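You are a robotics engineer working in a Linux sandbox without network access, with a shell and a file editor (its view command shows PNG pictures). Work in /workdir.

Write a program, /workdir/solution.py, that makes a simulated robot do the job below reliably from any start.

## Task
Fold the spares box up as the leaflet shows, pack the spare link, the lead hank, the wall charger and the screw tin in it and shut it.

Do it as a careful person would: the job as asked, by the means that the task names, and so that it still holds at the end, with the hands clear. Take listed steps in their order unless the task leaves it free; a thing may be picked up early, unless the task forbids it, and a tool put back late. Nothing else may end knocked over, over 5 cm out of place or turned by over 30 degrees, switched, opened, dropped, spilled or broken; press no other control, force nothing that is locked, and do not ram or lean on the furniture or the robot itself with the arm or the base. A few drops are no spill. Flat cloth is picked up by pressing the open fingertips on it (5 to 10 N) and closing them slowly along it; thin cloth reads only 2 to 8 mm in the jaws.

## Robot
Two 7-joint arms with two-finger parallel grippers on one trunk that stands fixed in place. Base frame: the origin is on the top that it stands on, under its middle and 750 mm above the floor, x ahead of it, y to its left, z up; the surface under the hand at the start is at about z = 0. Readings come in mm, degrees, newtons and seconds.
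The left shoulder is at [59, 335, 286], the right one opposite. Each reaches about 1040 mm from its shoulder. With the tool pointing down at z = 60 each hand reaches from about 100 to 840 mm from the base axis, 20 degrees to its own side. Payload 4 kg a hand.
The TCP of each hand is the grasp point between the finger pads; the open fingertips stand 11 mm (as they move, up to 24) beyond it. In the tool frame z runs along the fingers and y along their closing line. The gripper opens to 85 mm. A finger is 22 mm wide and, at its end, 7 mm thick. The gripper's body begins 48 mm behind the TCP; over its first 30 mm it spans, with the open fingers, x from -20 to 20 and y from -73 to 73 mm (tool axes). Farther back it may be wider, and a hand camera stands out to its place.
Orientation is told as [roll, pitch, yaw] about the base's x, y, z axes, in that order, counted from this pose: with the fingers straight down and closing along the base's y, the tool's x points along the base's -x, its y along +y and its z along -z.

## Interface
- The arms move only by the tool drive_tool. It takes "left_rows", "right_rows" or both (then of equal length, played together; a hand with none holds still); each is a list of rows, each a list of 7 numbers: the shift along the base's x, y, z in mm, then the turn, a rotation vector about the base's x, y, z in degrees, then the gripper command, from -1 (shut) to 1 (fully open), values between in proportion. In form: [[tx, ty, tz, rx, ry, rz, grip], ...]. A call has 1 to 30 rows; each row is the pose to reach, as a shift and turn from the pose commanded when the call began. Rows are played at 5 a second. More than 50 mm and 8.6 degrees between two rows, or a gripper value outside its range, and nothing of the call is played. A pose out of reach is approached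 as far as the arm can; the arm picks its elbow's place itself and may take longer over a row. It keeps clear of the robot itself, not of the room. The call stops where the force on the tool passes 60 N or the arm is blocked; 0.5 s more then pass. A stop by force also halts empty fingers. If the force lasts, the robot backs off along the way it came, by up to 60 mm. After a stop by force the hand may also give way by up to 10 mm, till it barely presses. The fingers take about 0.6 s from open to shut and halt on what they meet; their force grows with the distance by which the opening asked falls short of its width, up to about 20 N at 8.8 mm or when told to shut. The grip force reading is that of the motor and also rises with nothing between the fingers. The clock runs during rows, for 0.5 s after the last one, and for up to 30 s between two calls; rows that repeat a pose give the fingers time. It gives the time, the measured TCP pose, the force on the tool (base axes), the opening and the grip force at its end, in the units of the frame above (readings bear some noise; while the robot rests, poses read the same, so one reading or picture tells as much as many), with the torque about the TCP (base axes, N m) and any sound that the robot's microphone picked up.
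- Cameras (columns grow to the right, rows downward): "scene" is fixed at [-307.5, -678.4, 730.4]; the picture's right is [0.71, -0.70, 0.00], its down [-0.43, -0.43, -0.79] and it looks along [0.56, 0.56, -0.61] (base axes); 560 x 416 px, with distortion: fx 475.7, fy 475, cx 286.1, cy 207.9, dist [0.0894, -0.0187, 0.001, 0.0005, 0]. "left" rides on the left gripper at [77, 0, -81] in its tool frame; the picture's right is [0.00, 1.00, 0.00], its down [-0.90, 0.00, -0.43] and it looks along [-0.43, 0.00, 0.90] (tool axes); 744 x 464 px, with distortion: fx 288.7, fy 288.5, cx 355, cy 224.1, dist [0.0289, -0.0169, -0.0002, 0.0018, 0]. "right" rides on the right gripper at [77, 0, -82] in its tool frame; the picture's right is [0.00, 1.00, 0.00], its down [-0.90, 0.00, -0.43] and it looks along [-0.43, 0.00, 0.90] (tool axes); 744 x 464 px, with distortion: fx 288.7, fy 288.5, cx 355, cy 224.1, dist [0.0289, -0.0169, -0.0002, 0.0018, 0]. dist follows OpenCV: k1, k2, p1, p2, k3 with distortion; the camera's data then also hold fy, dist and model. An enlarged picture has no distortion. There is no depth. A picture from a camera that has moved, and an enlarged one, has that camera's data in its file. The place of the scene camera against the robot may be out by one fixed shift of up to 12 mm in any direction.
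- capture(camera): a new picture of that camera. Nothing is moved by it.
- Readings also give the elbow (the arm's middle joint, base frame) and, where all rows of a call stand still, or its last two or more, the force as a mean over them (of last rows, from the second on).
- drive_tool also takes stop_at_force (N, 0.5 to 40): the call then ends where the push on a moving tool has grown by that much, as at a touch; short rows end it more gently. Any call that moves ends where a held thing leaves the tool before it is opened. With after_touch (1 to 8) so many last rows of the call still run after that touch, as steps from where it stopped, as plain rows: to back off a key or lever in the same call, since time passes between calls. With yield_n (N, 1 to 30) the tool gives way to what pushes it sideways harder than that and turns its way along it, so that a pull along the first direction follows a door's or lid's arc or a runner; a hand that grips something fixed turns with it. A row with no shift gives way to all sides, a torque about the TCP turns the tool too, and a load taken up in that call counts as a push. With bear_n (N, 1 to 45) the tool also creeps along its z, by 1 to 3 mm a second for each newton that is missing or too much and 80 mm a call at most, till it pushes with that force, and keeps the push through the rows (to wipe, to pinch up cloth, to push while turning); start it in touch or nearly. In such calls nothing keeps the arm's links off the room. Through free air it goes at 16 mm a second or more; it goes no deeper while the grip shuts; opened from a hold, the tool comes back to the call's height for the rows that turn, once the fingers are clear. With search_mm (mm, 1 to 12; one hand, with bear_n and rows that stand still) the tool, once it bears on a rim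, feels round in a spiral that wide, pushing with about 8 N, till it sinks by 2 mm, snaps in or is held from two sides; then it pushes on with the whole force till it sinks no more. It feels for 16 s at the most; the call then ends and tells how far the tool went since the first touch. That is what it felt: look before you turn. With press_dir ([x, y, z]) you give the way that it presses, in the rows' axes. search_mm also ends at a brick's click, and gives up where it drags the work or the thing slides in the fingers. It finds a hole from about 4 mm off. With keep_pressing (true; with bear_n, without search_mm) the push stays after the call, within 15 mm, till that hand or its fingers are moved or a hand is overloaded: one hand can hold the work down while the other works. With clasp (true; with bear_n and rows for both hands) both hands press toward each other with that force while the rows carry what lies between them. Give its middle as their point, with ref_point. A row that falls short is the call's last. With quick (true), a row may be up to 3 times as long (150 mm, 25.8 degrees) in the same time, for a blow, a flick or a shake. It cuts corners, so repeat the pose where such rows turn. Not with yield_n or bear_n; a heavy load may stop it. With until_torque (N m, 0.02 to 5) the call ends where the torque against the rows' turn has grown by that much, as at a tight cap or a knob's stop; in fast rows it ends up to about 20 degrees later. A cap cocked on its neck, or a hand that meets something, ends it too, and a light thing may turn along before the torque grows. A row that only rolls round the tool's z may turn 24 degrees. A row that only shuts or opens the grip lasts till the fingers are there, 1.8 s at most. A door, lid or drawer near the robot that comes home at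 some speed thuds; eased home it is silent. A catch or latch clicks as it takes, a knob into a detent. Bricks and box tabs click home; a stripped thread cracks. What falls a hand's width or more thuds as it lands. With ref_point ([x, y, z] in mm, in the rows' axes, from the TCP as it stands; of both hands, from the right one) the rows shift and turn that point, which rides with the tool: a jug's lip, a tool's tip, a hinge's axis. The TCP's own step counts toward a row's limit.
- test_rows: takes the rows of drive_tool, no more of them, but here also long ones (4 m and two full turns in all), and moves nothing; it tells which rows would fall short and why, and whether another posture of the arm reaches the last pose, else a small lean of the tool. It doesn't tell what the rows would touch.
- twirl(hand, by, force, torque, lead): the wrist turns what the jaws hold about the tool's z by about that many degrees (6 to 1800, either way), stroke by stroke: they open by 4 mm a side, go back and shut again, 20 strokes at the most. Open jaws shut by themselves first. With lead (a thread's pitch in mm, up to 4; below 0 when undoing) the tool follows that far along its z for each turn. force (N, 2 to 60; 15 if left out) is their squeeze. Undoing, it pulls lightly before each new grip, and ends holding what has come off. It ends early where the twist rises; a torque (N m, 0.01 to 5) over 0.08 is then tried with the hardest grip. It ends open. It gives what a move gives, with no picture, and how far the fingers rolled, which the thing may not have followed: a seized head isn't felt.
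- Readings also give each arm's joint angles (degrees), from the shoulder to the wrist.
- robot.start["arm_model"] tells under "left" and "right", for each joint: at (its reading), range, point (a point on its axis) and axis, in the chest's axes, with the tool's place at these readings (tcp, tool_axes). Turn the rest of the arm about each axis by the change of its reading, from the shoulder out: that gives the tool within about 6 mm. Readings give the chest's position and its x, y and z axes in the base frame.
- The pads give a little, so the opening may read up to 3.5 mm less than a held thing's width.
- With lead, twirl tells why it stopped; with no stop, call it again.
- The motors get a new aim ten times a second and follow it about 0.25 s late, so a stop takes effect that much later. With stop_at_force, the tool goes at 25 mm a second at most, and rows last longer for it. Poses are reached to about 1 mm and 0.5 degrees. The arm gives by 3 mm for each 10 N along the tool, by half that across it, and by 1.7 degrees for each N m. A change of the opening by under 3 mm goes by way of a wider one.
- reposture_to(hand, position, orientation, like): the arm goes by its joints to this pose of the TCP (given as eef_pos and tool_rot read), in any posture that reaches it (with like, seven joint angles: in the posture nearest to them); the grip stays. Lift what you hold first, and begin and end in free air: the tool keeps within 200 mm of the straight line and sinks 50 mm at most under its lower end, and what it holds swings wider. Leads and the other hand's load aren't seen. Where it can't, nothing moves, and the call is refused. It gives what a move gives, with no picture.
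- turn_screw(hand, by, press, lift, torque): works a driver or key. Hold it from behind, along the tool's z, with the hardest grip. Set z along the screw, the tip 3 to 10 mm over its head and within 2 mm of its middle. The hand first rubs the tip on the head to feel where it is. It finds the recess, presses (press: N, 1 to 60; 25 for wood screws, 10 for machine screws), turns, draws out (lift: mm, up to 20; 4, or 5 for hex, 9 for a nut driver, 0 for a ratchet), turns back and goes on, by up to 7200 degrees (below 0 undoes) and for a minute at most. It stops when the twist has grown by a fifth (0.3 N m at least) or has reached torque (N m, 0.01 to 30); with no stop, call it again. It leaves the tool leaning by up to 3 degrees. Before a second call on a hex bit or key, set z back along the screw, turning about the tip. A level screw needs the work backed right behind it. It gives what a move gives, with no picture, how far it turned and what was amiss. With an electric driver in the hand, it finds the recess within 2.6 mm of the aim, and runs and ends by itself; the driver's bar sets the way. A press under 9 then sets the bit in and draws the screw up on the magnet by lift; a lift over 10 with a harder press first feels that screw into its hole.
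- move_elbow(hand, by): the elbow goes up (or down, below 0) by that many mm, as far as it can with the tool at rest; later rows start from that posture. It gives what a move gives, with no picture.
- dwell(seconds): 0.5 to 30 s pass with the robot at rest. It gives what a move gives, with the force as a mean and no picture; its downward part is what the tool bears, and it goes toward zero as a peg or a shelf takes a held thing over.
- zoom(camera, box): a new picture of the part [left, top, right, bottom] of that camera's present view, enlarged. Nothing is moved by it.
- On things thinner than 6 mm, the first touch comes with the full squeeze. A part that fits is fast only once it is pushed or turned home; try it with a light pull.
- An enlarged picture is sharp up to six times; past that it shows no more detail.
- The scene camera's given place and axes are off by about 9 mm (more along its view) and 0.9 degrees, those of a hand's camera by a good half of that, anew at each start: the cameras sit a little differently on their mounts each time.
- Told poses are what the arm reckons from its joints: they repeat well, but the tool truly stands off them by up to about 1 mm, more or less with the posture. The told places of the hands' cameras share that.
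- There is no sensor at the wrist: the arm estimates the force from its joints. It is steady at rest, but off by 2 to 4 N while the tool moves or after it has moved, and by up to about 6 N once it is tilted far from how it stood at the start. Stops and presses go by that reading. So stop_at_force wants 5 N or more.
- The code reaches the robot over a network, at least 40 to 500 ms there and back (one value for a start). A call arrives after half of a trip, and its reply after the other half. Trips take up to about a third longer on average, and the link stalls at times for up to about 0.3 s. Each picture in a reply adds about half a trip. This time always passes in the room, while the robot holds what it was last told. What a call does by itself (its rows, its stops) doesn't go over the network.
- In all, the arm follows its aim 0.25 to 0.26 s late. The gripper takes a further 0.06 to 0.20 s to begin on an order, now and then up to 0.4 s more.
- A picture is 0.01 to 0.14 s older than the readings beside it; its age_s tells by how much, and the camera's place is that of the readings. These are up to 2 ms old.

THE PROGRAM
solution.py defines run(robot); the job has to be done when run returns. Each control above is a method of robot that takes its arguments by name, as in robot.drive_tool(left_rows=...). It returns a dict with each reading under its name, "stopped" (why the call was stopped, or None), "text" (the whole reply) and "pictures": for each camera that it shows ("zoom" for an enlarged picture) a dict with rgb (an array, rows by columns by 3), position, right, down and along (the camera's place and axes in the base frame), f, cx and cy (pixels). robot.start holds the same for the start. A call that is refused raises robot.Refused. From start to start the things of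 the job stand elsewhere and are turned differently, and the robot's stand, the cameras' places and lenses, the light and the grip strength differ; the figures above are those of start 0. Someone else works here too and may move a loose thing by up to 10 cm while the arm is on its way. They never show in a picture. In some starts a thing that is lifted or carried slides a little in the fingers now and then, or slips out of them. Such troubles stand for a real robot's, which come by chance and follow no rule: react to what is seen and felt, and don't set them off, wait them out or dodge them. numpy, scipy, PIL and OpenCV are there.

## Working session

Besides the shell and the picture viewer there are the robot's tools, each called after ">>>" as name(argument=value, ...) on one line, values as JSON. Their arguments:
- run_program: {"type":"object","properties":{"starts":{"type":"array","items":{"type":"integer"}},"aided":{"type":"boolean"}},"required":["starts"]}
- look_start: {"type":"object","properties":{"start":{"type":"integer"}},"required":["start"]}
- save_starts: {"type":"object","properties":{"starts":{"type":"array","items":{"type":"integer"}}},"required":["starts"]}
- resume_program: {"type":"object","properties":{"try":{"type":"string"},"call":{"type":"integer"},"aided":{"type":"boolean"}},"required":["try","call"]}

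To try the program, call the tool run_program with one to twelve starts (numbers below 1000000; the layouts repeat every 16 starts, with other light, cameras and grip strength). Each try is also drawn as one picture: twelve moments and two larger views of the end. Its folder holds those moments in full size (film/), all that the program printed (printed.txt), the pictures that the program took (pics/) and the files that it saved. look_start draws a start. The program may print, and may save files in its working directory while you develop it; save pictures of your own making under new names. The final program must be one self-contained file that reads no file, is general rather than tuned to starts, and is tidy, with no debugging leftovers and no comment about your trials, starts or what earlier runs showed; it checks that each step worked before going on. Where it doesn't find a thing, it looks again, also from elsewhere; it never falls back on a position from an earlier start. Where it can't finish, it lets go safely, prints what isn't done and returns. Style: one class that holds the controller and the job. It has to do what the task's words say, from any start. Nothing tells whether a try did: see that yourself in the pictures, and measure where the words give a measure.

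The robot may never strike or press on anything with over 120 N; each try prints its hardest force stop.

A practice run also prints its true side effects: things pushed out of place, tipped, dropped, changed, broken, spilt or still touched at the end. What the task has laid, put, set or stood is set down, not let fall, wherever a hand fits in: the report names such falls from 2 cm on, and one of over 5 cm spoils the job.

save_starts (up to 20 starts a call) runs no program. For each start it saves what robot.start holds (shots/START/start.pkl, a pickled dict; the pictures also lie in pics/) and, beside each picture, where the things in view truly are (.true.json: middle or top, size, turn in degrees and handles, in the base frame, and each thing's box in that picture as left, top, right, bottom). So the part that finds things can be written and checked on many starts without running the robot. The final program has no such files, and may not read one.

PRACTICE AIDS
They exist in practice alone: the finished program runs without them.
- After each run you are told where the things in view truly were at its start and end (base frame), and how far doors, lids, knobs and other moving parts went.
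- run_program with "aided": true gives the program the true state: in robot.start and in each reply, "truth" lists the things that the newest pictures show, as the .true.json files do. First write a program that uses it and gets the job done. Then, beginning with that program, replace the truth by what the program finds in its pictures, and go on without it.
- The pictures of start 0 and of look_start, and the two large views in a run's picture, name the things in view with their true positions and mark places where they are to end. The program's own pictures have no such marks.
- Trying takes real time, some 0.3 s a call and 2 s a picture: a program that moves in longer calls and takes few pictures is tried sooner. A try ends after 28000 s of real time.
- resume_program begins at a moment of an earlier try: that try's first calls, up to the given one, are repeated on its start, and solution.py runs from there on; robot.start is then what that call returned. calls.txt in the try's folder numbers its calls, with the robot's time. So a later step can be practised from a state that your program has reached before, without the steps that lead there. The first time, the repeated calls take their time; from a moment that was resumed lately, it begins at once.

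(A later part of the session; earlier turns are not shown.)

```bash
cd /workdir/src; cat a_head.py b_model.py
```

```text
"""Fold the spares box from its flat blank, pack it and shut it.

Lengths are in mm, angles in degrees. The box frame has its origin under the middle of the
floor, u toward the lid and v to the left of that; a box pose is (x, y, direction of u).
A hand pose is (x, y, z, yaw, lean_x, lean_y, opening), where the lean tells how far the wrist
tilts toward x and y.
"""
import contextlib
import itertools
from collections import namedtuple

import cv2
import numpy as np
from scipy.spatial.transform import Rotation

HANDS = SIDES = ('left', 'right')
SIGN = {'left': 1, 'right': -1}
OTHER = {'left': 'right', 'right': 'left'}
TOOL_DOWN = np.diag([-1.0, 1.0, -1.0])
SHOULDER = np.array([60.0, 330.0, 286.0])   # the left one; the right arm mirrors the left in all
UPPER_ARM, FOREARM = 421.0, 314.5
WRIST_BACK = 309.5          # from the TCP to the middle of the wrist
JOINT_LIMITS = np.array([175, 126, 175, 180, 175, 117, 175])
REACH = (244, 715)          # how near to its shoulder and how far from it the wrist can be
YAW_RANGE = (12, 343)       # of the left hand, counted from the way that its arm points
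STIFFNESS = 3.0             # N for each mm that the hand is kept from going down
FINGER = 22                 # its width
TRAVEL_Z = 140
HOME = (210, 190, 330, 0, 12, 0, 0)     # where the left hand waits and looks at the box; the right one mirrors it
PARKS = (HOME, (300, 300, 350, 30, 0, 0, 0), (300, 400, 400, 55, 0, 0, 0))   # farther out of the other's way
LOOKOUTS = (HOME, (190, 170, 330, 0, 26, 0, 0), (230, 130, 310, 180, 0, 0, 0))

# The blank: where its creases lie and how wide its panels are.
CARD = 3.0
END = 66.6                  # floor middle to the front and back creases
SIDE = 96.45                # floor middle to the side creases
EAR = 63.2                  # floor middle to the ear creases
WALL = 38.0
LID = 123.0
WING, WING_WIDTH = 92.0, 28.0
FLAP_WIDTH = 29.6
FRONT_WIDTH = 79.7          # front wall, wall top and inner wall together
RIM = 41.0                  # height of the finished walls

# The things to pack, in their order: size, and pose in the box.
THINGS = {
    'spare link': ((109, 19, 16), (35, -25, 90)),
    'lead hank': ((92, 33, 22), (1.5, 53, 0)),
    'wall charger': ((44, 34, 22), (-13, -52, 90)),
    'screw tin': ((35, 35, 18), (-13, 2, 90)),
}
# How they look from above. The outline: where its parts lie along the thing, their size and corner radius,
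# where spots of another colour lie, and the heights at which it shows toward the camera and away from it.
# The colour: the mix of red, green and blue in which the ground outshines the thing, the slope of a faint
# edge, and the ranges of its blue over red and of its green over the table's. Last, the least score.
Look = namedtuple('Look', 'parts size radius spots heights against faint blue light least')
LOOKS = {
    'spare link': Look((0,), (109, 18), 9, (-45, 45), (1, 16), (2.5, 0, -1.5), 0.04, (0.85, 1, 1.5, 1.8), (0.3, 0.55, 1.2, 1.5), 0.45),
    'lead hank': Look((-21, 21), (38, 27), 13, (0,), (6, 15), (1, 0, 0), 0.04, (0.5, 0.7, 1.3, 1.6), (0, 0.1, 0.55, 0.85), 0.4),
    'wall charger': Look((0,), (44, 34), 4, (), (2, 21), (1, 0, -0.7), 0.03, (1.3, 1.7, 8, 9), (0.2, 0.4, 1.6, 2), 0.62),
    'screw tin': Look((0,), (35, 35), 17.5, (), (18, 18), (0, 0, -1), 0.02, (0.8, 0.95, 1.25, 1.45), (0.8, 1.1, 8, 9), 0.72),
}
FAINT = 0.7                 # the share of that score which will do for a thing that is partly hidden
TABLE = ((150, 0), (380, 620))      # the part of the table's plane that is mapped: middle and half size
WORK_AREA = ((180, 0), (330, 430))  # and the part in which things are sought
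BLANK_AREA = ((190, 0), (150, 260))     # the part between the arms, which shows little but table and card
TABLE_COLOUR = np.array([1.146, 1.0, 0.803])
CARD_CONTRAST = 1.44        # how many times the card's blue over red exceeds the table's
CARRY_Z = 48                # the underside of a carried thing just clears the walls

# A piece of two-handed work, in the box frame: ways to do it (each a cost and a list of strokes),
# poses in which the other hand may hold the box down, and the crease angles that it should leave.
# Some works add: balls that the moving card sweeps through (None if the holder may touch the card),
# poses in which the holder then presses the tabs home, more strokes for each hand that both make
# together, or how many of the last strokes are made after the holder has let go.
Work = namedtuple('Work', 'ways holds outcome swept presses together alone', defaults=((), None, {}, 0))


class Trouble(Exception):
    """A step could not be done as meant."""


class Slipped(Trouble):
    """What the hand carried has left it."""


def sin(a):
    return np.sin(np.radians(a))


def cos(a):
    return np.cos(np.radians(a))


def wrap(a, period=360):
    return (a + period / 2) % period - period / 2


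def turn(vector):
    """Matrix of a rotation vector, or matrices of many."""
    return Rotation.from_rotvec(np.radians(vector)).as_matrix()


def spin(points, a):
    """Plane points turned about the origin."""
    return np.asarray(points, float) @ np.array([[cos(a), sin(a)], [-sin(a), cos(a)]])


def to_base(points, frame):
    """Points (plane or spatial) of a frame (x, y, angle) in the base frame."""
    points = np.array(points, float)
    points[..., :2] = spin(points[..., :2], frame[2]) + frame[:2]
    return points


def from_base(points, frame):
    return spin(np.asarray(points, float)[..., :2] - frame[:2], -frame[2])


def tool_axes(poses):
    poses = np.asarray(poses, float)
    zero = np.zeros(poses.shape[:-1])
    lean = turn(np.stack([-poses[..., 5], poses[..., 4], zero], -1))
    return lean @ turn(np.stack([zero, zero, poses[..., 3]], -1)) @ TOOL_DOWN


def yaw_and_lean(axes):
    up = -axes[:, 2]
    lean = np.degrees(np.arccos(np.clip(up[2], -1, 1))) * up[:2] / max(np.linalg.norm(up[:2]), 1e-9)
    level = turn([lean[1], -lean[0], 0]) @ axes @ TOOL_DOWN
    return np.array([np.degrees(np.arctan2(level[1, 0], level[0, 0])), *lean])


def tip_length(opening):
    """How far the fingertips stand beyond the TCP."""
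    return np.sqrt(57.5 ** 2 - (opening / 2 - 5.6) ** 2) - 33.1


def tip_pose(tip, yaw, lean=(0, 0), opening=0, pad=(0, 0)):
    """The pose with the middle of the fingertips at tip, or the pad that lies toward pad."""
    pose = np.array([0, 0, 0, yaw, *lean, opening], float)
    axes = tool_axes(pose)
    offset = np.sign(axes[:2, 1] @ pad) * opening / 2
    pose[:3] = np.asarray(tip) - axes @ [0, offset, tip_length(opening)]
    return pose


def holds_at(spots, yaws=range(0, 360, 45), leans=(0, -8, 8, -16, 16)):
    """Poses with the shut fingertips on any of the spots."""
    return np.array([tip_pose(spot, yaw, lean) for spot in spots for yaw in yaws
                     for lean in itertools.product(leans, (0, -8, 8, -16, 16))])


def placed(hand, poses, frame):
    """Poses of a frame in the base frame, their yaw wound into the hand's range."""
    poses = to_base(poses, frame)
    poses[..., 4:6] = spin(poses[..., 4:6], frame[2])
    middle = SIGN[hand] * (np.mean(YAW_RANGE) - 55)
    poses[..., 3] = middle + wrap(poses[..., 3] + frame[2] - middle)
    return poses


def changed(pose, **values):
    pose = np.array(pose, float)
    for name, value in values.items():
        pose[('x', 'y', 'z', 'yaw', 'lean_x', 'lean_y', 'opening').index(name)] = value
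    return pose


def in_steps(start, poses, step=35.0):
    """Rows along the poses, none too long or too sharply turned."""
    rows = []
    for pose in np.asarray(poses, float):
        change = pose - start
        count = int(max(np.linalg.norm(change[:3]) / step, np.linalg.norm(change[3:6]) / 7.5) - 1e-6) + 1
        rows += [np.append(start[:6] + change[:6] * k / count, pose[6]) for k in range(1, count + 1)]
        start = pose
    return np.array(rows)


def hand_balls(poses, axes=None):
    """Balls (x, y, z, radius) that enclose the hand, its camera and the wrist at each pose."""
    poses = np.atleast_2d(np.asarray(poses, float))
    axes = tool_axes(poses) if axes is None else axes
    opening = poses[:, 6]
    share, tip = opening / 85, tip_length(opening)
    balls = [(0, 0, -105, 40), (0, 0, -145, 46), (0, 0, -190, 47), (0, 0, -235, 47), (0, 0, -280, 48),
             (0, 0, -320, 52), (-40, 0, -85, 22), (-40, 0, -108, 22), (80, 0, -93, 24), (52, 0, -108, 12)]
    for side in (1, -1):
        balls += [(0, side * (opening / 2 + 4), tip - 11, 11), (0, side * (opening / 2 + 4), tip - 30, 12),
                  (0, side * 15, -65, 25), (55, side * 25, -160, 28),
                  (0, side * (20 + 42 * share), -22 - 18 * share, 15),
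                  (0, side * (36 + 26 * share), -42 - 19 * share, 15),
                  (0, side * (52 + 10 * share), -62 - 20 * share, 15)]
    balls = np.stack([np.stack(np.broadcast_arrays(*ball, opening)[:4], -1) for ball in balls], 1)
    balls[..., :3] = poses[:, None, :3] + np.einsum('nij,nkj->nki', axes, balls[..., :3])
    return balls


def gaps(balls, others):
    """For each set of balls, its least distance from any of the others."""
    others = others.reshape(-1, 4)
    flat = balls.reshape(-1, 4)
    square = (flat[:, :3] ** 2).sum(1)[:, None] + (others[:, :3] ** 2).sum(1) - 2 * flat[:, :3] @ others[:, :3].T
    apart = (np.sqrt(np.maximum(square, 0)) - others[:, 3]).min(1) - flat[:, 3]
    return apart.reshape(balls.shape[:-1]).min(-1)


def wrists(poses):
    return poses[..., :3] - WRIST_BACK * tool_axes(poses)[..., 2]


def arm_line(hand, poses):
    """From the shoulder to the wrist, for the right arm mirrored."""
    return wrists(poses) * [1, SIGN[hand], 1] - SHOULDER


def posture(hand, pose):
    """Joint angles for a pose that keep the elbow up, a little outward, and no joint near its end."""
    line = arm_line(hand, pose)
    span = np.linalg.norm(line)
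    bend = np.degrees(np.arccos(np.clip((span ** 2 - UPPER_ARM ** 2 - FOREARM ** 2) / (2 * UPPER_ARM * FOREARM), -1, 1)))
    slope = np.degrees(np.arccos(line[2] / span) - np.arctan2(FOREARM * sin(bend), UPPER_ARM + FOREARM * cos(bend)))
    heading = np.degrees(np.arctan2(line[1], line[0]))
    tool = tool_axes(pose * [1, 1, 1, SIGN[hand], 1, SIGN[hand], 1]) @ turn([0, 0, 180])
    options = []
    for swivel in np.array([4, 10, 16, 22, 30, 40]) * np.clip(slope / 25 - 0.3, 0, 1):
        upper = turn(-swivel * line / span) @ turn([0, 0, heading]) @ turn([0, slope, 0])
        shoulder = Rotation.from_matrix(upper).as_euler('ZYZ', degrees=True) * [-1, 1, 1] if swivel else (-heading, slope, 0)
        wrist = Rotation.from_matrix((upper @ turn([0, bend, 0])).T @ tool).as_euler('ZYZ', degrees=True)
        for wrist in (wrist, wrap(wrist * [1, -1, 1] + [180, 0, 180])):
            joints = np.array([*shoulder, bend, *wrist])
            margin = min((JOINT_LIMITS - np.abs(joints)).min(), 30)
            options.append((margin - 0.5 * abs(swivel - 16) - 0.15 * abs(joints[4]), joints))
    return max(options, key=lambda option: option[0])[1]


def swing_balls(hand, start, goal, joints):
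    """Balls that enclose hand and forearm while the joints go from one pose's angles to another's."""
    joints = np.linspace(*joints, 24)
    mirror = np.array([1, SIGN[hand], 1])
    upper = Rotation.from_euler('ZYZ', joints[:, :3] * [-1, 1, 1], degrees=True)
    fore = upper * Rotation.from_euler('Y', joints[:, 3:4], degrees=True)
    axes = (fore * Rotation.from_euler('ZYZ', joints[:, 4:] + [0, 0, 180], degrees=True)).as_matrix() * np.outer(mirror, mirror)
    elbow = (SHOULDER + upper.apply([0, 0, UPPER_ARM])) * mirror
    wrist = elbow + fore.apply([0, 0, FOREARM]) * mirror
    poses = np.linspace(start, goal, len(joints))
    tcp = wrist + WRIST_BACK * axes[:, :, 2]
    error = np.linspace(start[:3] - tcp[0], goal[:3] - tcp[-1], len(joints))     # the links are a little offset
    poses[:, :3] = tcp + error
    forearm = np.linspace(elbow, wrist + error, 7, axis=1)
    return np.concatenate([hand_balls(poses, axes), np.insert(forearm, 3, 46, axis=2)], axis=1)


def from_pole(hand, pose):
    """How far the upper arm and the forearm stay from the stand's pole."""
    heading, slope = posture(hand, pose)[:2]
    shoulder = SHOULDER * [1, SIGN[hand], 1]
    elbow = shoulder + UPPER_ARM * np.array([sin(slope) * cos(heading), -SIGN[hand] * sin(slope) * sin(heading), cos(slope)])
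    return from_stand(np.vstack([np.linspace(shoulder, elbow, 12)[6:], np.linspace(elbow, wrists(pose), 12)])).min() - 46


def from_stand(points):
    """How far points lie from the robot's stand: its foot, bracket and leaning pole, and the arms' bases."""
    x, y, z = np.moveaxis(points[..., :3], -1, 0)
    return np.min([np.hypot(np.maximum(np.hypot(x, y) - 40, 0), np.maximum(z - 90, 0)),
                   np.linalg.norm(np.maximum([np.abs(x + 10) - 78, np.abs(y) - 18, np.abs(z - 96) - 6], 0), axis=0),
                   np.hypot(x + np.maximum(z - 105, 0) / 6, y) - 20,
                   np.hypot(np.hypot(x - SHOULDER[0], np.abs(y) - SHOULDER[1]), np.maximum(z - 300, 0)) - 52], axis=0)


def outside(points, frame, size):
    """How far plane points lie outside a rectangle about a frame's origin (below 0 inside)."""
    over = np.abs(from_base(points, frame)) - np.asarray(size[:2]) / 2
    return np.linalg.norm(np.maximum(over, 0), axis=-1) + np.minimum(over.max(-1), 0)


def along_outline(corners, step):
    """Points along a closed outline."""
    corners = np.asarray(corners, float)
    return np.vstack([np.linspace(a, b, int(np.linalg.norm(b - a) / step) + 1, endpoint=False)
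                      for a, b in zip(corners, np.roll(corners, -1, 0))])


def mirrored(half):
    return [*half, *[(u, -v) for u, v in half[::-1]]]


def thing_balls(name, pose, bottom=0):
    length, width, height = THINGS[name][0]
    along = np.linspace(-1, 1, 2 + length // 25) * (length - width) / 2
    return np.array([(*to_base([u, 0], pose), bottom + height / 2, width / 2 + 2) for u in along])


# Each crease: the crease that carries it, a point on it and the way from it to its panel, and
# that panel's outline; all as on the flat blank. The floor is carried by nothing.
FLOOR = mirrored([(-END, 97), (END, 97)])
CREASES = {
    'front wall': (None, (-END, 0), (-1, 0), mirrored([(-105.5, 97.3), (-END, 97.3)])),
    'wall top': ('front wall', (-104.5, 0), (-1, 0), mirrored([(-111.1, 93.8), (-104.5, 93.8)])),
    'inner wall': ('wall top', (-111.1, 0), (-1, 0), mirrored([(-147.2, 91.3), (-111.1, 93.8)])),
    'back wall': (None, (END, 0), (1, 0), mirrored([(END, 97.3), (105.5, 97.3)])),
    'lid': ('back wall', (104.5, 0), (1, 0), mirrored([(104.5, 92.7), (227.8, 92.7)])),
    'lid flap': ('lid', (227.5, 0), (1, 0), mirrored([(227.5, 87), (257, 75.8)])),
}
for _name, _side in (('left', 1), ('right', -1)):
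    for _part, _parent, _point, _out, _outline in (
            ('side', None, (0, SIDE), (0, 1), [(-EAR, SIDE), (-EAR, 134.7), (EAR, 134.7), (EAR, SIDE)]),
            ('front ear', _name + ' side', (-EAR, 0), (-1, 0), [(-EAR, 99), (-112.6, 99), (-112.6, 122.5), (-93, 132.8), (-EAR, 132.8)]),
            ('back ear', _name + ' side', (EAR, 0), (1, 0), [(EAR, 99), (109, 99), (109, 122.5), (89.3, 132.8), (EAR, 132.8)]),
            ('lid wing', 'lid', (0, WING), (0, 1), [(109.7, WING), (113, 101), (125.5, 113.3), (143.5, 122), (209.7, 122), (220.3, WING)])):
        CREASES[f'{_name} {_part}'] = (_parent, *[np.multiply(p, (1, _side)) for p in (_point, _out, _outline)])
OUTLINES = [np.array(outline, float) for outline in (FLOOR, *[crease[3] for crease in CREASES.values()])]

# The angles of the finished tray's creases, and of those that shut it.
TRAY = {name: 89.5 for name in CREASES if 'lid' not in name and name != 'back wall'}
SHUT = {'back wall': 90, 'lid': 90, 'left lid wing': 86, 'right lid wing': 86}

# Creases that are sought together, and the angles at which they are tried.
BENDS = [(('front wall', 'wall top', 'inner wall'),
          [(a, *roll) for a in range(0, 101, 5) for roll in ((0, 0), (5, 40), (5, 80), (85, 0), (45, 85), (85, 92))]),
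         (('back wall', 'lid'), list(itertools.product(range(0, 94, 3), range(0, 91, 9)))),
         *[([name], [[a] for a in range(-60 * ('ear' in name), 171, 5)])
           for name in CREASES if name.split()[-1] in ('side', 'ear', 'wing', 'flap')]]

LEAFLET = (193.0, 420.0, 268.0)     # it stands like a tent: width, length of its ridge, height


def ear_name(side, end):
    return f"{'left' if side > 0 else 'right'} {'back' if end > 0 else 'front'} ear"


def from_leaflet(points, leaflet):
    """How far points lie from the standing leaflet."""
    width, length, height = LEAFLET
    across, along = np.moveaxis(np.abs(from_base(points, leaflet)), -1, 0)
    slope = ((across - width / 2) * height + points[..., 2] * width / 2) / np.hypot(height, width / 2)
    over = np.stack([np.maximum(slope, points[..., 2] - height), along - length / 2], -1)
    return np.linalg.norm(np.maximum(over, 0), axis=-1) + np.minimum(over.max(-1), 0)


def panel_frames(angles, box=(0, 0, 0)):
    """Axes and origin that take each panel from the flat blank to where these crease angles put it."""
    frames = {None: (turn([0, 0, box[2]]), np.array([*box[:2], 0.0]))}
    bends = turn([np.multiply((out[1], -out[0], 0), angles[name]) for name, (_, _, out, _) in CREASES.items()])
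    for bend, (name, (parent, point, _, _)) in zip(bends, CREASES.items()):
        axes, origin = frames[parent]
        point = np.array([*point, CARD / 2])
        frames[name] = axes @ bend, origin + axes @ (point - bend @ point)
    return [np.array(part) for part in zip(*frames.values())]


def panels(angles):
    """The panels' outlines in the box frame."""
    return [np.insert(outline, 2, CARD / 2, axis=1) @ axes.T + origin for outline, axes, origin in zip(OUTLINES, *panel_frames(angles))]


def carried_by(crease):
    """The numbers of the panels that move when a crease is bent."""
    return [1 + list(CREASES).index(crease), *[k for name in CREASES if CREASES[name][0] == crease for k in carried_by(name)]]


def card_surfaces():
    """For each panel the planes round it (normal, offset, 1 unless it is a cut edge), and marks
    along the rims of its faces (panel, point, direction)."""
    planes, marks = [], []
    for k, (name, outline) in enumerate(zip([None, *CREASES], OUTLINES)):
        creases = [CREASES[other][1:3] for other in CREASES if name in (other, CREASES[other][0])]
        sides = [(0, 0, -1, 0, 1), (0, 0, 1, CARD, 1)]
        for a, b in zip(outline, np.roll(outline, -1, 0)):
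            length = np.linalg.norm(b - a)
            normal = spin(b - a, 90) / length
            normal *= np.sign(normal @ (a - outline.mean(0)))
            sides.append((*normal, 0, normal @ a, any(np.abs(([a, b] - np.array(point)) @ out).max() < 1.5 for point, out in creases)))
            marks += [(k, *point, z, *(b - a) / length, 0) for z in (0, CARD) for point in np.linspace(a, b, 2 * int(length / 6) + 1)[1::2]]
        planes.append((sides * 2)[:8])
    return np.array(planes, float), np.array(marks)


PLANES, MARKS = card_surfaces()
```

```bash
cd /workdir/src; cat b_see.py
```

```text
# A picture without distortion, its camera's place and axes (right, down, along), and maps of how
# much each pixel looks like white card and like the brown table.
View = namedtuple('View', 'hand rgb position axes f centre white brown')


def colour_balance(hand, picture):
    """The gains and the power of the colours that give the table and the blank on it their own."""
    view = make_view(hand, picture, (1 / TABLE_COLOUR, 1))
    pixels = from_above(view, cv2.blur(view.rgb, (3, 3)), cells(*BLANK_AREA, 3), 0).reshape(-1, 3) + 1
    pixels = pixels[(pixels[:, 0] > np.median(pixels[:, 0]) / 2) & (pixels[:, 2] < 1.3 * pixels[:, 0])]
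    pale = np.uint8(190 * pixels[:, 2] / pixels[:, 0])
    is_card = pale > cv2.threshold(pale, 0, 1, cv2.THRESH_OTSU)[0]
    table, card = np.median(pixels[~is_card], axis=0), np.median(pixels[is_card], axis=0)
    contrast = card[2] / card[0] * table[0] / table[2]
    return table[1] / table, np.clip(np.log(CARD_CONTRAST) / np.log(contrast), 0.7, 1.4)


def make_view(hand, picture, balance):
    rgb, f, centre = picture['rgb'], picture['f'], np.array([picture['cx'], picture['cy']])
    if picture.get('dist') is not None:
        lens, plain = (np.array([[f, 0, centre[0]], [0, fy, centre[1]], [0, 0, 1]]) for fy in (picture['fy'], f))
        rgb = cv2.undistort(rgb, lens, np.array(picture['dist']), None, plain)
    gains, power = balance
    green = rgb[..., 1:2] + 1.0
    rgb = np.float32(green * TABLE_COLOUR * ((rgb + 1.0) * gains / green) ** power - 1)
    red, _, blue = cv2.split(cv2.GaussianBlur(rgb, (0, 0), 0.6))
    pale = (blue + 1) / (red + 1)
    lit = np.clip((red - 35) / 30, 0, 1)
    white = lit * np.interp(pale, (0.72, 0.97, 1.1, 1.25), (0, 1, 1, 0)).astype(np.float32)
    brown = lit * np.interp(pale, (0.74, 0.81), (1, 0)).astype(np.float32)
    axes = np.array([picture[name] for name in ('right', 'down', 'along')])
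    return View(hand, rgb, np.array(picture['position']), axes, f, centre, white, brown)


def remounted(view, error):
    """The view with its camera shifted and turned, along and about its own axes."""
    return view._replace(position=view.position + error[:3] @ view.axes, axes=turn(error[3:]) @ view.axes)


def project(view, points):
    ahead = (points - view.position) @ view.axes.T
    return view.centre + view.f * ahead[..., :2] / np.maximum(ahead[..., 2:], 1)


def sample(image, pixels):
    pixels = np.clip(pixels, -9, 9999).astype(np.float32)
    return cv2.remap(image, pixels[..., 0], pixels[..., 1], cv2.INTER_LINEAR)


def shows_card(view, frames, pixels):
    """Which pixels should show a face of the card, and neither a cut edge nor what lies behind."""
    normals = (PLANES[..., :3] @ frames[0].transpose(0, 2, 1)).transpose(1, 0, 2)
    offsets = PLANES[..., 3].T + (normals * (frames[1] - view.position)).sum(-1)
    rays = np.insert(pixels - view.centre, 2, view.f, axis=1) @ view.axes
    slopes = (normals @ rays.T + 1e-9).astype(np.float32)
    depths = offsets[..., None].astype(np.float32) / slopes
    entries = np.where(slopes < 0, depths, 0)
    first = entries.max(0)
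    first[first >= np.where(slopes > 0, depths, np.inf).min(0)] = np.inf
    panel, each = first.argmin(0), np.arange(len(rays))
    return np.isfinite(first[panel, each]) & (PLANES[panel, entries[:, panel, each].argmax(0), 4] > 0)


def mark_points(frames, marks, along=0):
    panel = marks[:, 0].astype(int)
    return np.einsum('nij,nj->ni', frames[0][panel], marks[:, 1:4] + along * marks[:, 4:]) + frames[1][panel]


def match_edges(view, frames, marks, reach):
    """Seek, within reach of each mark where the white should end, the pixel where it does.

    Gives those marks, the directions out of the white, the pixels found and how clear each is (below 0: it is not there)."""
    pixels = project(view, mark_points(frames, marks))
    out = spin(project(view, mark_points(frames, marks, 0.5)) - pixels, 90)
    out /= np.linalg.norm(out, axis=1, keepdims=True) + 1e-9
    keep = np.flatnonzero(((pixels > 3) & (pixels < np.subtract(view.white.shape[::-1], 4))).all(1))
    for step in (0.15, 1.5):
        inner, outer = (shows_card(view, frames, pixels[keep] + side * step * out[keep]) for side in (-1, 1))
        out[keep[outer]] *= -1
        keep = keep[inner != outer]
    if not len(keep):
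        return marks[keep], out[keep], pixels[keep], np.zeros(0)
    marks, pixels, out = marks[keep], pixels[keep], out[keep]
    offsets = np.arange(-reach - 2, reach + 2.1, 0.5)
    white, brown = (sample(image, pixels[:, None] + offsets[:, None] * out[:, None]) for image in (view.white, view.brown))
    falls = np.maximum(white[:, :-1] - white[:, 1:], 0)
    best = ((white[:, :-8] - white[:, 8:]) * (1 - 0.6 * (offsets[4:-4] / reach) ** 2)).argmax(1)
    window = np.take_along_axis(falls, best[:, None] + np.arange(8), 1)
    found = offsets[best] + 0.25 + window @ np.arange(8) / 2 / (window.sum(1) + 1e-6)
    clear = np.clip(3 * (white[:, :-8] - white[:, 8:])[np.arange(len(best)), best] - 0.2, 0, 1) * (1 - 0.6 * np.minimum((found / reach) ** 2, 1))
    inside = offsets < 0
    missing = np.maximum(brown[:, inside].mean(1), 0.4 * white[:, inside].mean(1))
    return marks, out, pixels + found[:, None] * out, clear - (1 - clear) * missing


def card_score(views, box, angles, marks=MARKS, reach=3):
    """The clearness of all edges that the views should show with the box like this."""
    frames = panel_frames(angles, box)
    return np.concatenate([match_edges(view, frames, marks, reach)[3] for view in views])


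def fit_card(views, box, angles, reaches, slip=100.0, loose=(), shift=0.0):
    """Fit the box to the edges in the views: its pose as far as it may slip, the angles of its loose
    creases, and the errors of the cameras' mounts as far as they may shift."""
    spread = np.array([*[slip] * 3, *[3 * (name in loose) for name in CREASES], *([shift] * 3 + [shift / 10] * 3) * len(HANDS)])
    start, free = np.array([*box, *angles.values(), *np.zeros(6 * len(HANDS))]), spread > 0

    def state(steps):
        values = start.copy()
        values[free] += steps * spread[free]
        return values[:3], dict(zip(CREASES, values[3:])), dict(zip(HANDS, values[3 + len(CREASES):].reshape(-1, 6)))

    def scene(steps):
        box, angles, errors = state(steps)
        return panel_frames(angles, box), [remounted(view, errors[view.hand]) if shift else view for view in views]

    def misses(steps):
        frames, seen = scene(steps)
        return np.concatenate([((project(view, mark_points(frames, marks)) - found) * out).sum(1) * (clear > 0.25) * clear
                               for view, (marks, out, found, clear) in zip(seen, matches)])

    steps = np.zeros(free.sum())
    for reach in reaches:
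        frames, seen = scene(steps)
        matches = [match_edges(view, frames, MARKS, reach) for view in seen]
        now = misses(steps)
        slopes = np.column_stack([(misses(steps + nudge) - now) / 1e-4 for nudge in 1e-4 * np.eye(len(steps))])
        change = np.zeros_like(steps)
        for scale in reach * np.array([1, 0.6, 0.4, 0.25, 0.25, 0.2]):      # Gauss-Newton with ever less heed to outliers
            weighted = slopes.T / (1 + ((now + slopes @ change) / scale) ** 2) ** 2 / 4
            change = -np.linalg.solve(weighted @ slopes + np.eye(len(steps)), weighted @ now + steps)
        steps += change
    return state(steps)


def read_box(views, box, angles, hoped, loose):
    """The box's pose, its crease angles and how well they fit, found from a rough pose, the former angles
    and those hoped for. These creases, and any whose panels are not where they should be, are tried at all angles."""
    def refined(box, angles, reaches=(8, 6, 4, 3)):
        box, angles, _ = fit_card(views, box, angles, reaches, loose=loose)
        return card_score(views, box, angles).sum(), box, angles

    guesses = [angles, {**angles, **hoped}][:1 + bool(hoped)]
    best = max((refined(fit_card(views, box, guess, (32, 24, 16, 10))[0], guess) for guess in guesses), key=lambda fit: fit[0])
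    for _ in range(3):
        before = best[0]
        for names, choices in (bend for bend in BENDS if bend[0][0] in loose):
            score, box, angles = best
            clear = card_score(views, box, angles, MARKS[np.isin(MARKS[:, 0], carried_by(names[0]))])
            if names[0] in hoped or (clear < -0.1).sum() > 4 + 0.15 * (clear > 0.4).sum():
                tries = [{**angles, **dict(zip(names, choice))} for choice in choices]
                other = refined(box, max(tries, key=lambda bent: card_score(views, box, bent, MARKS[::3], 5).sum()))
                best = other if other[0] > score + 10 else best
        if best[0] == before:
            break
    _, box, angles = refined(*best[1:], (4, 3))
    return box, angles, card_score(views, box, angles).mean()


def cells(middle, half, cell):
    """The points of a map from above: rows run along x and columns along y."""
    return np.stack(np.meshgrid(*[m + np.arange(-(h // cell), h // cell + 1.0) * cell for m, h in zip(middle, half)], indexing='ij'), -1)


def from_above(view, image, points, z):
    """An image as it would lie on these points of the plane at height z."""
    return sample(image, project(view, np.insert(points, 2, z, axis=2)))


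def stamp(outlines, angle, cell, margin):
    """A map, laid out like those from above, of how deep each cell lies in the turned outlines (below 0 outside)."""
    half = int((max(np.linalg.norm(outline, axis=1).max() for outline in outlines) + margin) / cell) + 1
    fine = np.zeros((6 * half + 3,) * 2, np.uint8)
    for outline in outlines:
        cv2.fillConvexPoly(fine, np.int32(16 * (spin(outline, angle)[:, ::-1] * 3 / cell + 3 * half + 1)), 1, shift=4)
    inner, outer = (cv2.distanceTransform(image, cv2.DIST_L2, 5)[1::3, 1::3] for image in (fine, 1 - fine))
    return (inner - outer) * cell / 3


def best_place(scores, angles, middle, cell):
    """The pose at which maps of scores, one for each angle, are highest, and that score."""
    scores = np.array(scores)
    k, *at = np.unravel_index(scores.argmax(), scores.shape)
    return np.array([*(middle + (at - np.array(scores.shape[1:]) // 2) * cell), angles[k]]), scores.max()


def slide(image, kernel):
    return cv2.filter2D(image, -1, kernel.astype(np.float32), borderType=cv2.BORDER_CONSTANT)


def seek_box(views, angles, turns):
    """Roughly where on the table the card lies, turned one of these ways."""
    cell = 4
    card = np.mean([from_above(view, view.white - view.brown, cells(*TABLE, cell), CARD) for view in views], axis=0)
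    depths = [stamp([panel[:, :2] for panel in panels(angles)], angle, cell, 16) for angle in turns]
    return best_place([slide(card, np.interp(depth, (-16, -4, 4, 16), (0, -1, 1, 0.1))) for depth in depths], turns, TABLE[0], cell)[0]


def thing_maps(view, name, points):
    """Maps from above of how much the view has the thing's colour, and of edges like those round it.

    An edge that faces the camera lies at the thing's foot, any other at its top."""
    look, cell = LOOKS[name], points[1, 0, 0] - points[0, 0, 0]
    level = np.median(view.rgb[::4, ::4, 1][view.brown[::4, ::4] > 0.9])
    edges = 0
    for z, facing in zip(look.heights, (1, -1)):
        rgb = cv2.GaussianBlur(from_above(view, view.rgb, points, z), (0, 0), max(0.6, 1.2 / cell)) + 1
        slope = np.stack(np.gradient(np.log(rgb + 0.15 * level) @ look.against, cell), -1)
        steep = np.linalg.norm(slope, axis=-1, keepdims=True)
        edges += slope * steep / (steep ** 2 + look.faint ** 2) * (facing * (slope * (view.position[:2] - points)).sum(-1, keepdims=True) > 0)
    colour = np.interp(rgb[..., 2] / rgb[..., 0], look.blue, (0, 1, 1, 0)) * np.interp(rgb[..., 1] / level, look.light, (0, 1, 1, 0))
    return np.float32([colour, edges[..., 0], edges[..., 1]]) * cv2.erode(np.uint8(rgb.max(2) > 2), np.ones((5, 5)))


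def match_thing(views, name, middle, half, cell, angles):
    """The pose at which the views show a thing best, and how well."""
    points, look = cells(middle, half, cell), LOOKS[name]
    maps = [thing_maps(view, name, points) for view in views]
    patch, scores = cells((0, 0), [THINGS[name][0][0] / 2 + 12] * 2, cell), []
    for angle in angles:
        away = np.min([outside(patch, (*spin((u, 0), angle), angle), np.subtract(look.size, 2 * look.radius))
                       for u in look.parts], axis=0) - look.radius
        core, rim = away < -2, np.exp(-(away / max(cell, 1.5)) ** 2)
        spots = sum(np.exp(-(np.linalg.norm(patch - spin((u, 0), angle), axis=-1) / 2.5) ** 2) for u in look.spots)
        kernels = [core / core.sum() - 0.5 * spots / max(np.sum(spots), 1e-6), *np.gradient(away, cell) * rim / rim.sum()]
        found = [np.maximum(colour, 0) * np.maximum(along_x + along_y, 0) for colour, along_x, along_y in
                 ([slide(*pair) for pair in zip(images, kernels)] for images in maps)]
        scores.append(np.linalg.norm(found, axis=0))
    return best_place(scores, angles, np.array(middle), cell)


def seek_thing(views, name, middle, half):
    """The likeliest pose of a thing within an area, and how clearly it shows there (from 1 on, beyond doubt)."""
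    turns = THINGS[name][0][0] != THINGS[name][0][1]
    pose, _ = match_thing(views, name, middle, half, 3, range(0, 180, 8) if turns else [0])
    pose, score = match_thing(views, name, pose[:2], (70, 70), 1, pose[2] + np.arange(-6, 7, 2) if turns else [0])
    return pose, score / LOOKS[name].least


def bare_table(views, box, cell):
    """A map from above of where any of the views sees the table or the flat blank on it."""
    points = cells(*TABLE, cell)
    blank = np.any([outside(from_base(points, box), (*(outline.min(0) + outline.max(0)) / 2, 0), np.ptp(outline, axis=0)) < 4
                    for outline in OUTLINES], axis=0)
    return np.max([blank, *[from_above(view, view.brown, points, 0) for view in views]], axis=0)


def seek_edge(views, box):
    """How far ahead the table ends."""
    cell = 2
    x, y = np.moveaxis(cells(*TABLE, cell), -1, 0)
    share = bare_table(views, box, cell)[:, np.abs(y[0]) < SHOULDER[1]].mean(1)
    return x[np.argmax((share < 0.15) & (x[:, 0] > box[0])), 0]


def seek_leaflet(views, box, edge):
    """The leaflet's pose, or None. It shows as a long white edge on the table that ends in a corner."""
    cell = 3
    points, patch, table = cells(*TABLE, cell), cells((0, 0), (170, 170), cell), bare_table(views, box, cell)
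    white = np.max([from_above(view, view.white, points, 0) for view in views], axis=0) * (1 - table)
    x, y = np.moveaxis(points, -1, 0)
    free = (np.hypot(x - SHOULDER[0], np.abs(y) - SHOULDER[1]) > 160) & (x < edge - 30)     # the arms are white too
    best, top = None, 0.4
    for side, angle in itertools.product((1, -1), range(0, 360, 2)):
        def share(image, inward, along):
            """The mean of a map over a strip that is measured from the corner."""
            strip = outside(patch, (*spin((np.mean(inward), side * np.mean(along)), angle), angle), (np.ptp(inward), np.ptp(along)))
            weights = np.clip(0.5 - strip / cell, 0, 1)
            return slide(image, weights / weights.sum())

        scores = free * share(white, (0, 9), (0, 165)) * share(table, (-9, 0), (0, 165)) * share(table, (0, 9), (-30, 0))
        corner, score = best_place([scores], [angle], TABLE[0], cell)
        pose = np.array([*to_base(np.multiply(LEAFLET[:2], (0.5, side / 2)), corner), angle])
        if score > top and np.abs(spin(np.diag(LEAFLET[:2]), angle)[:, 0]).sum() / 2 + pose[0] < edge + 30:
            score *= (1 - table)[outside(points, pose, LEAFLET) < 0].sum() * cell ** 2 / np.prod(LEAFLET[:2])
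            best, top = (pose, score) if score > top else (best, top)
    return best
```

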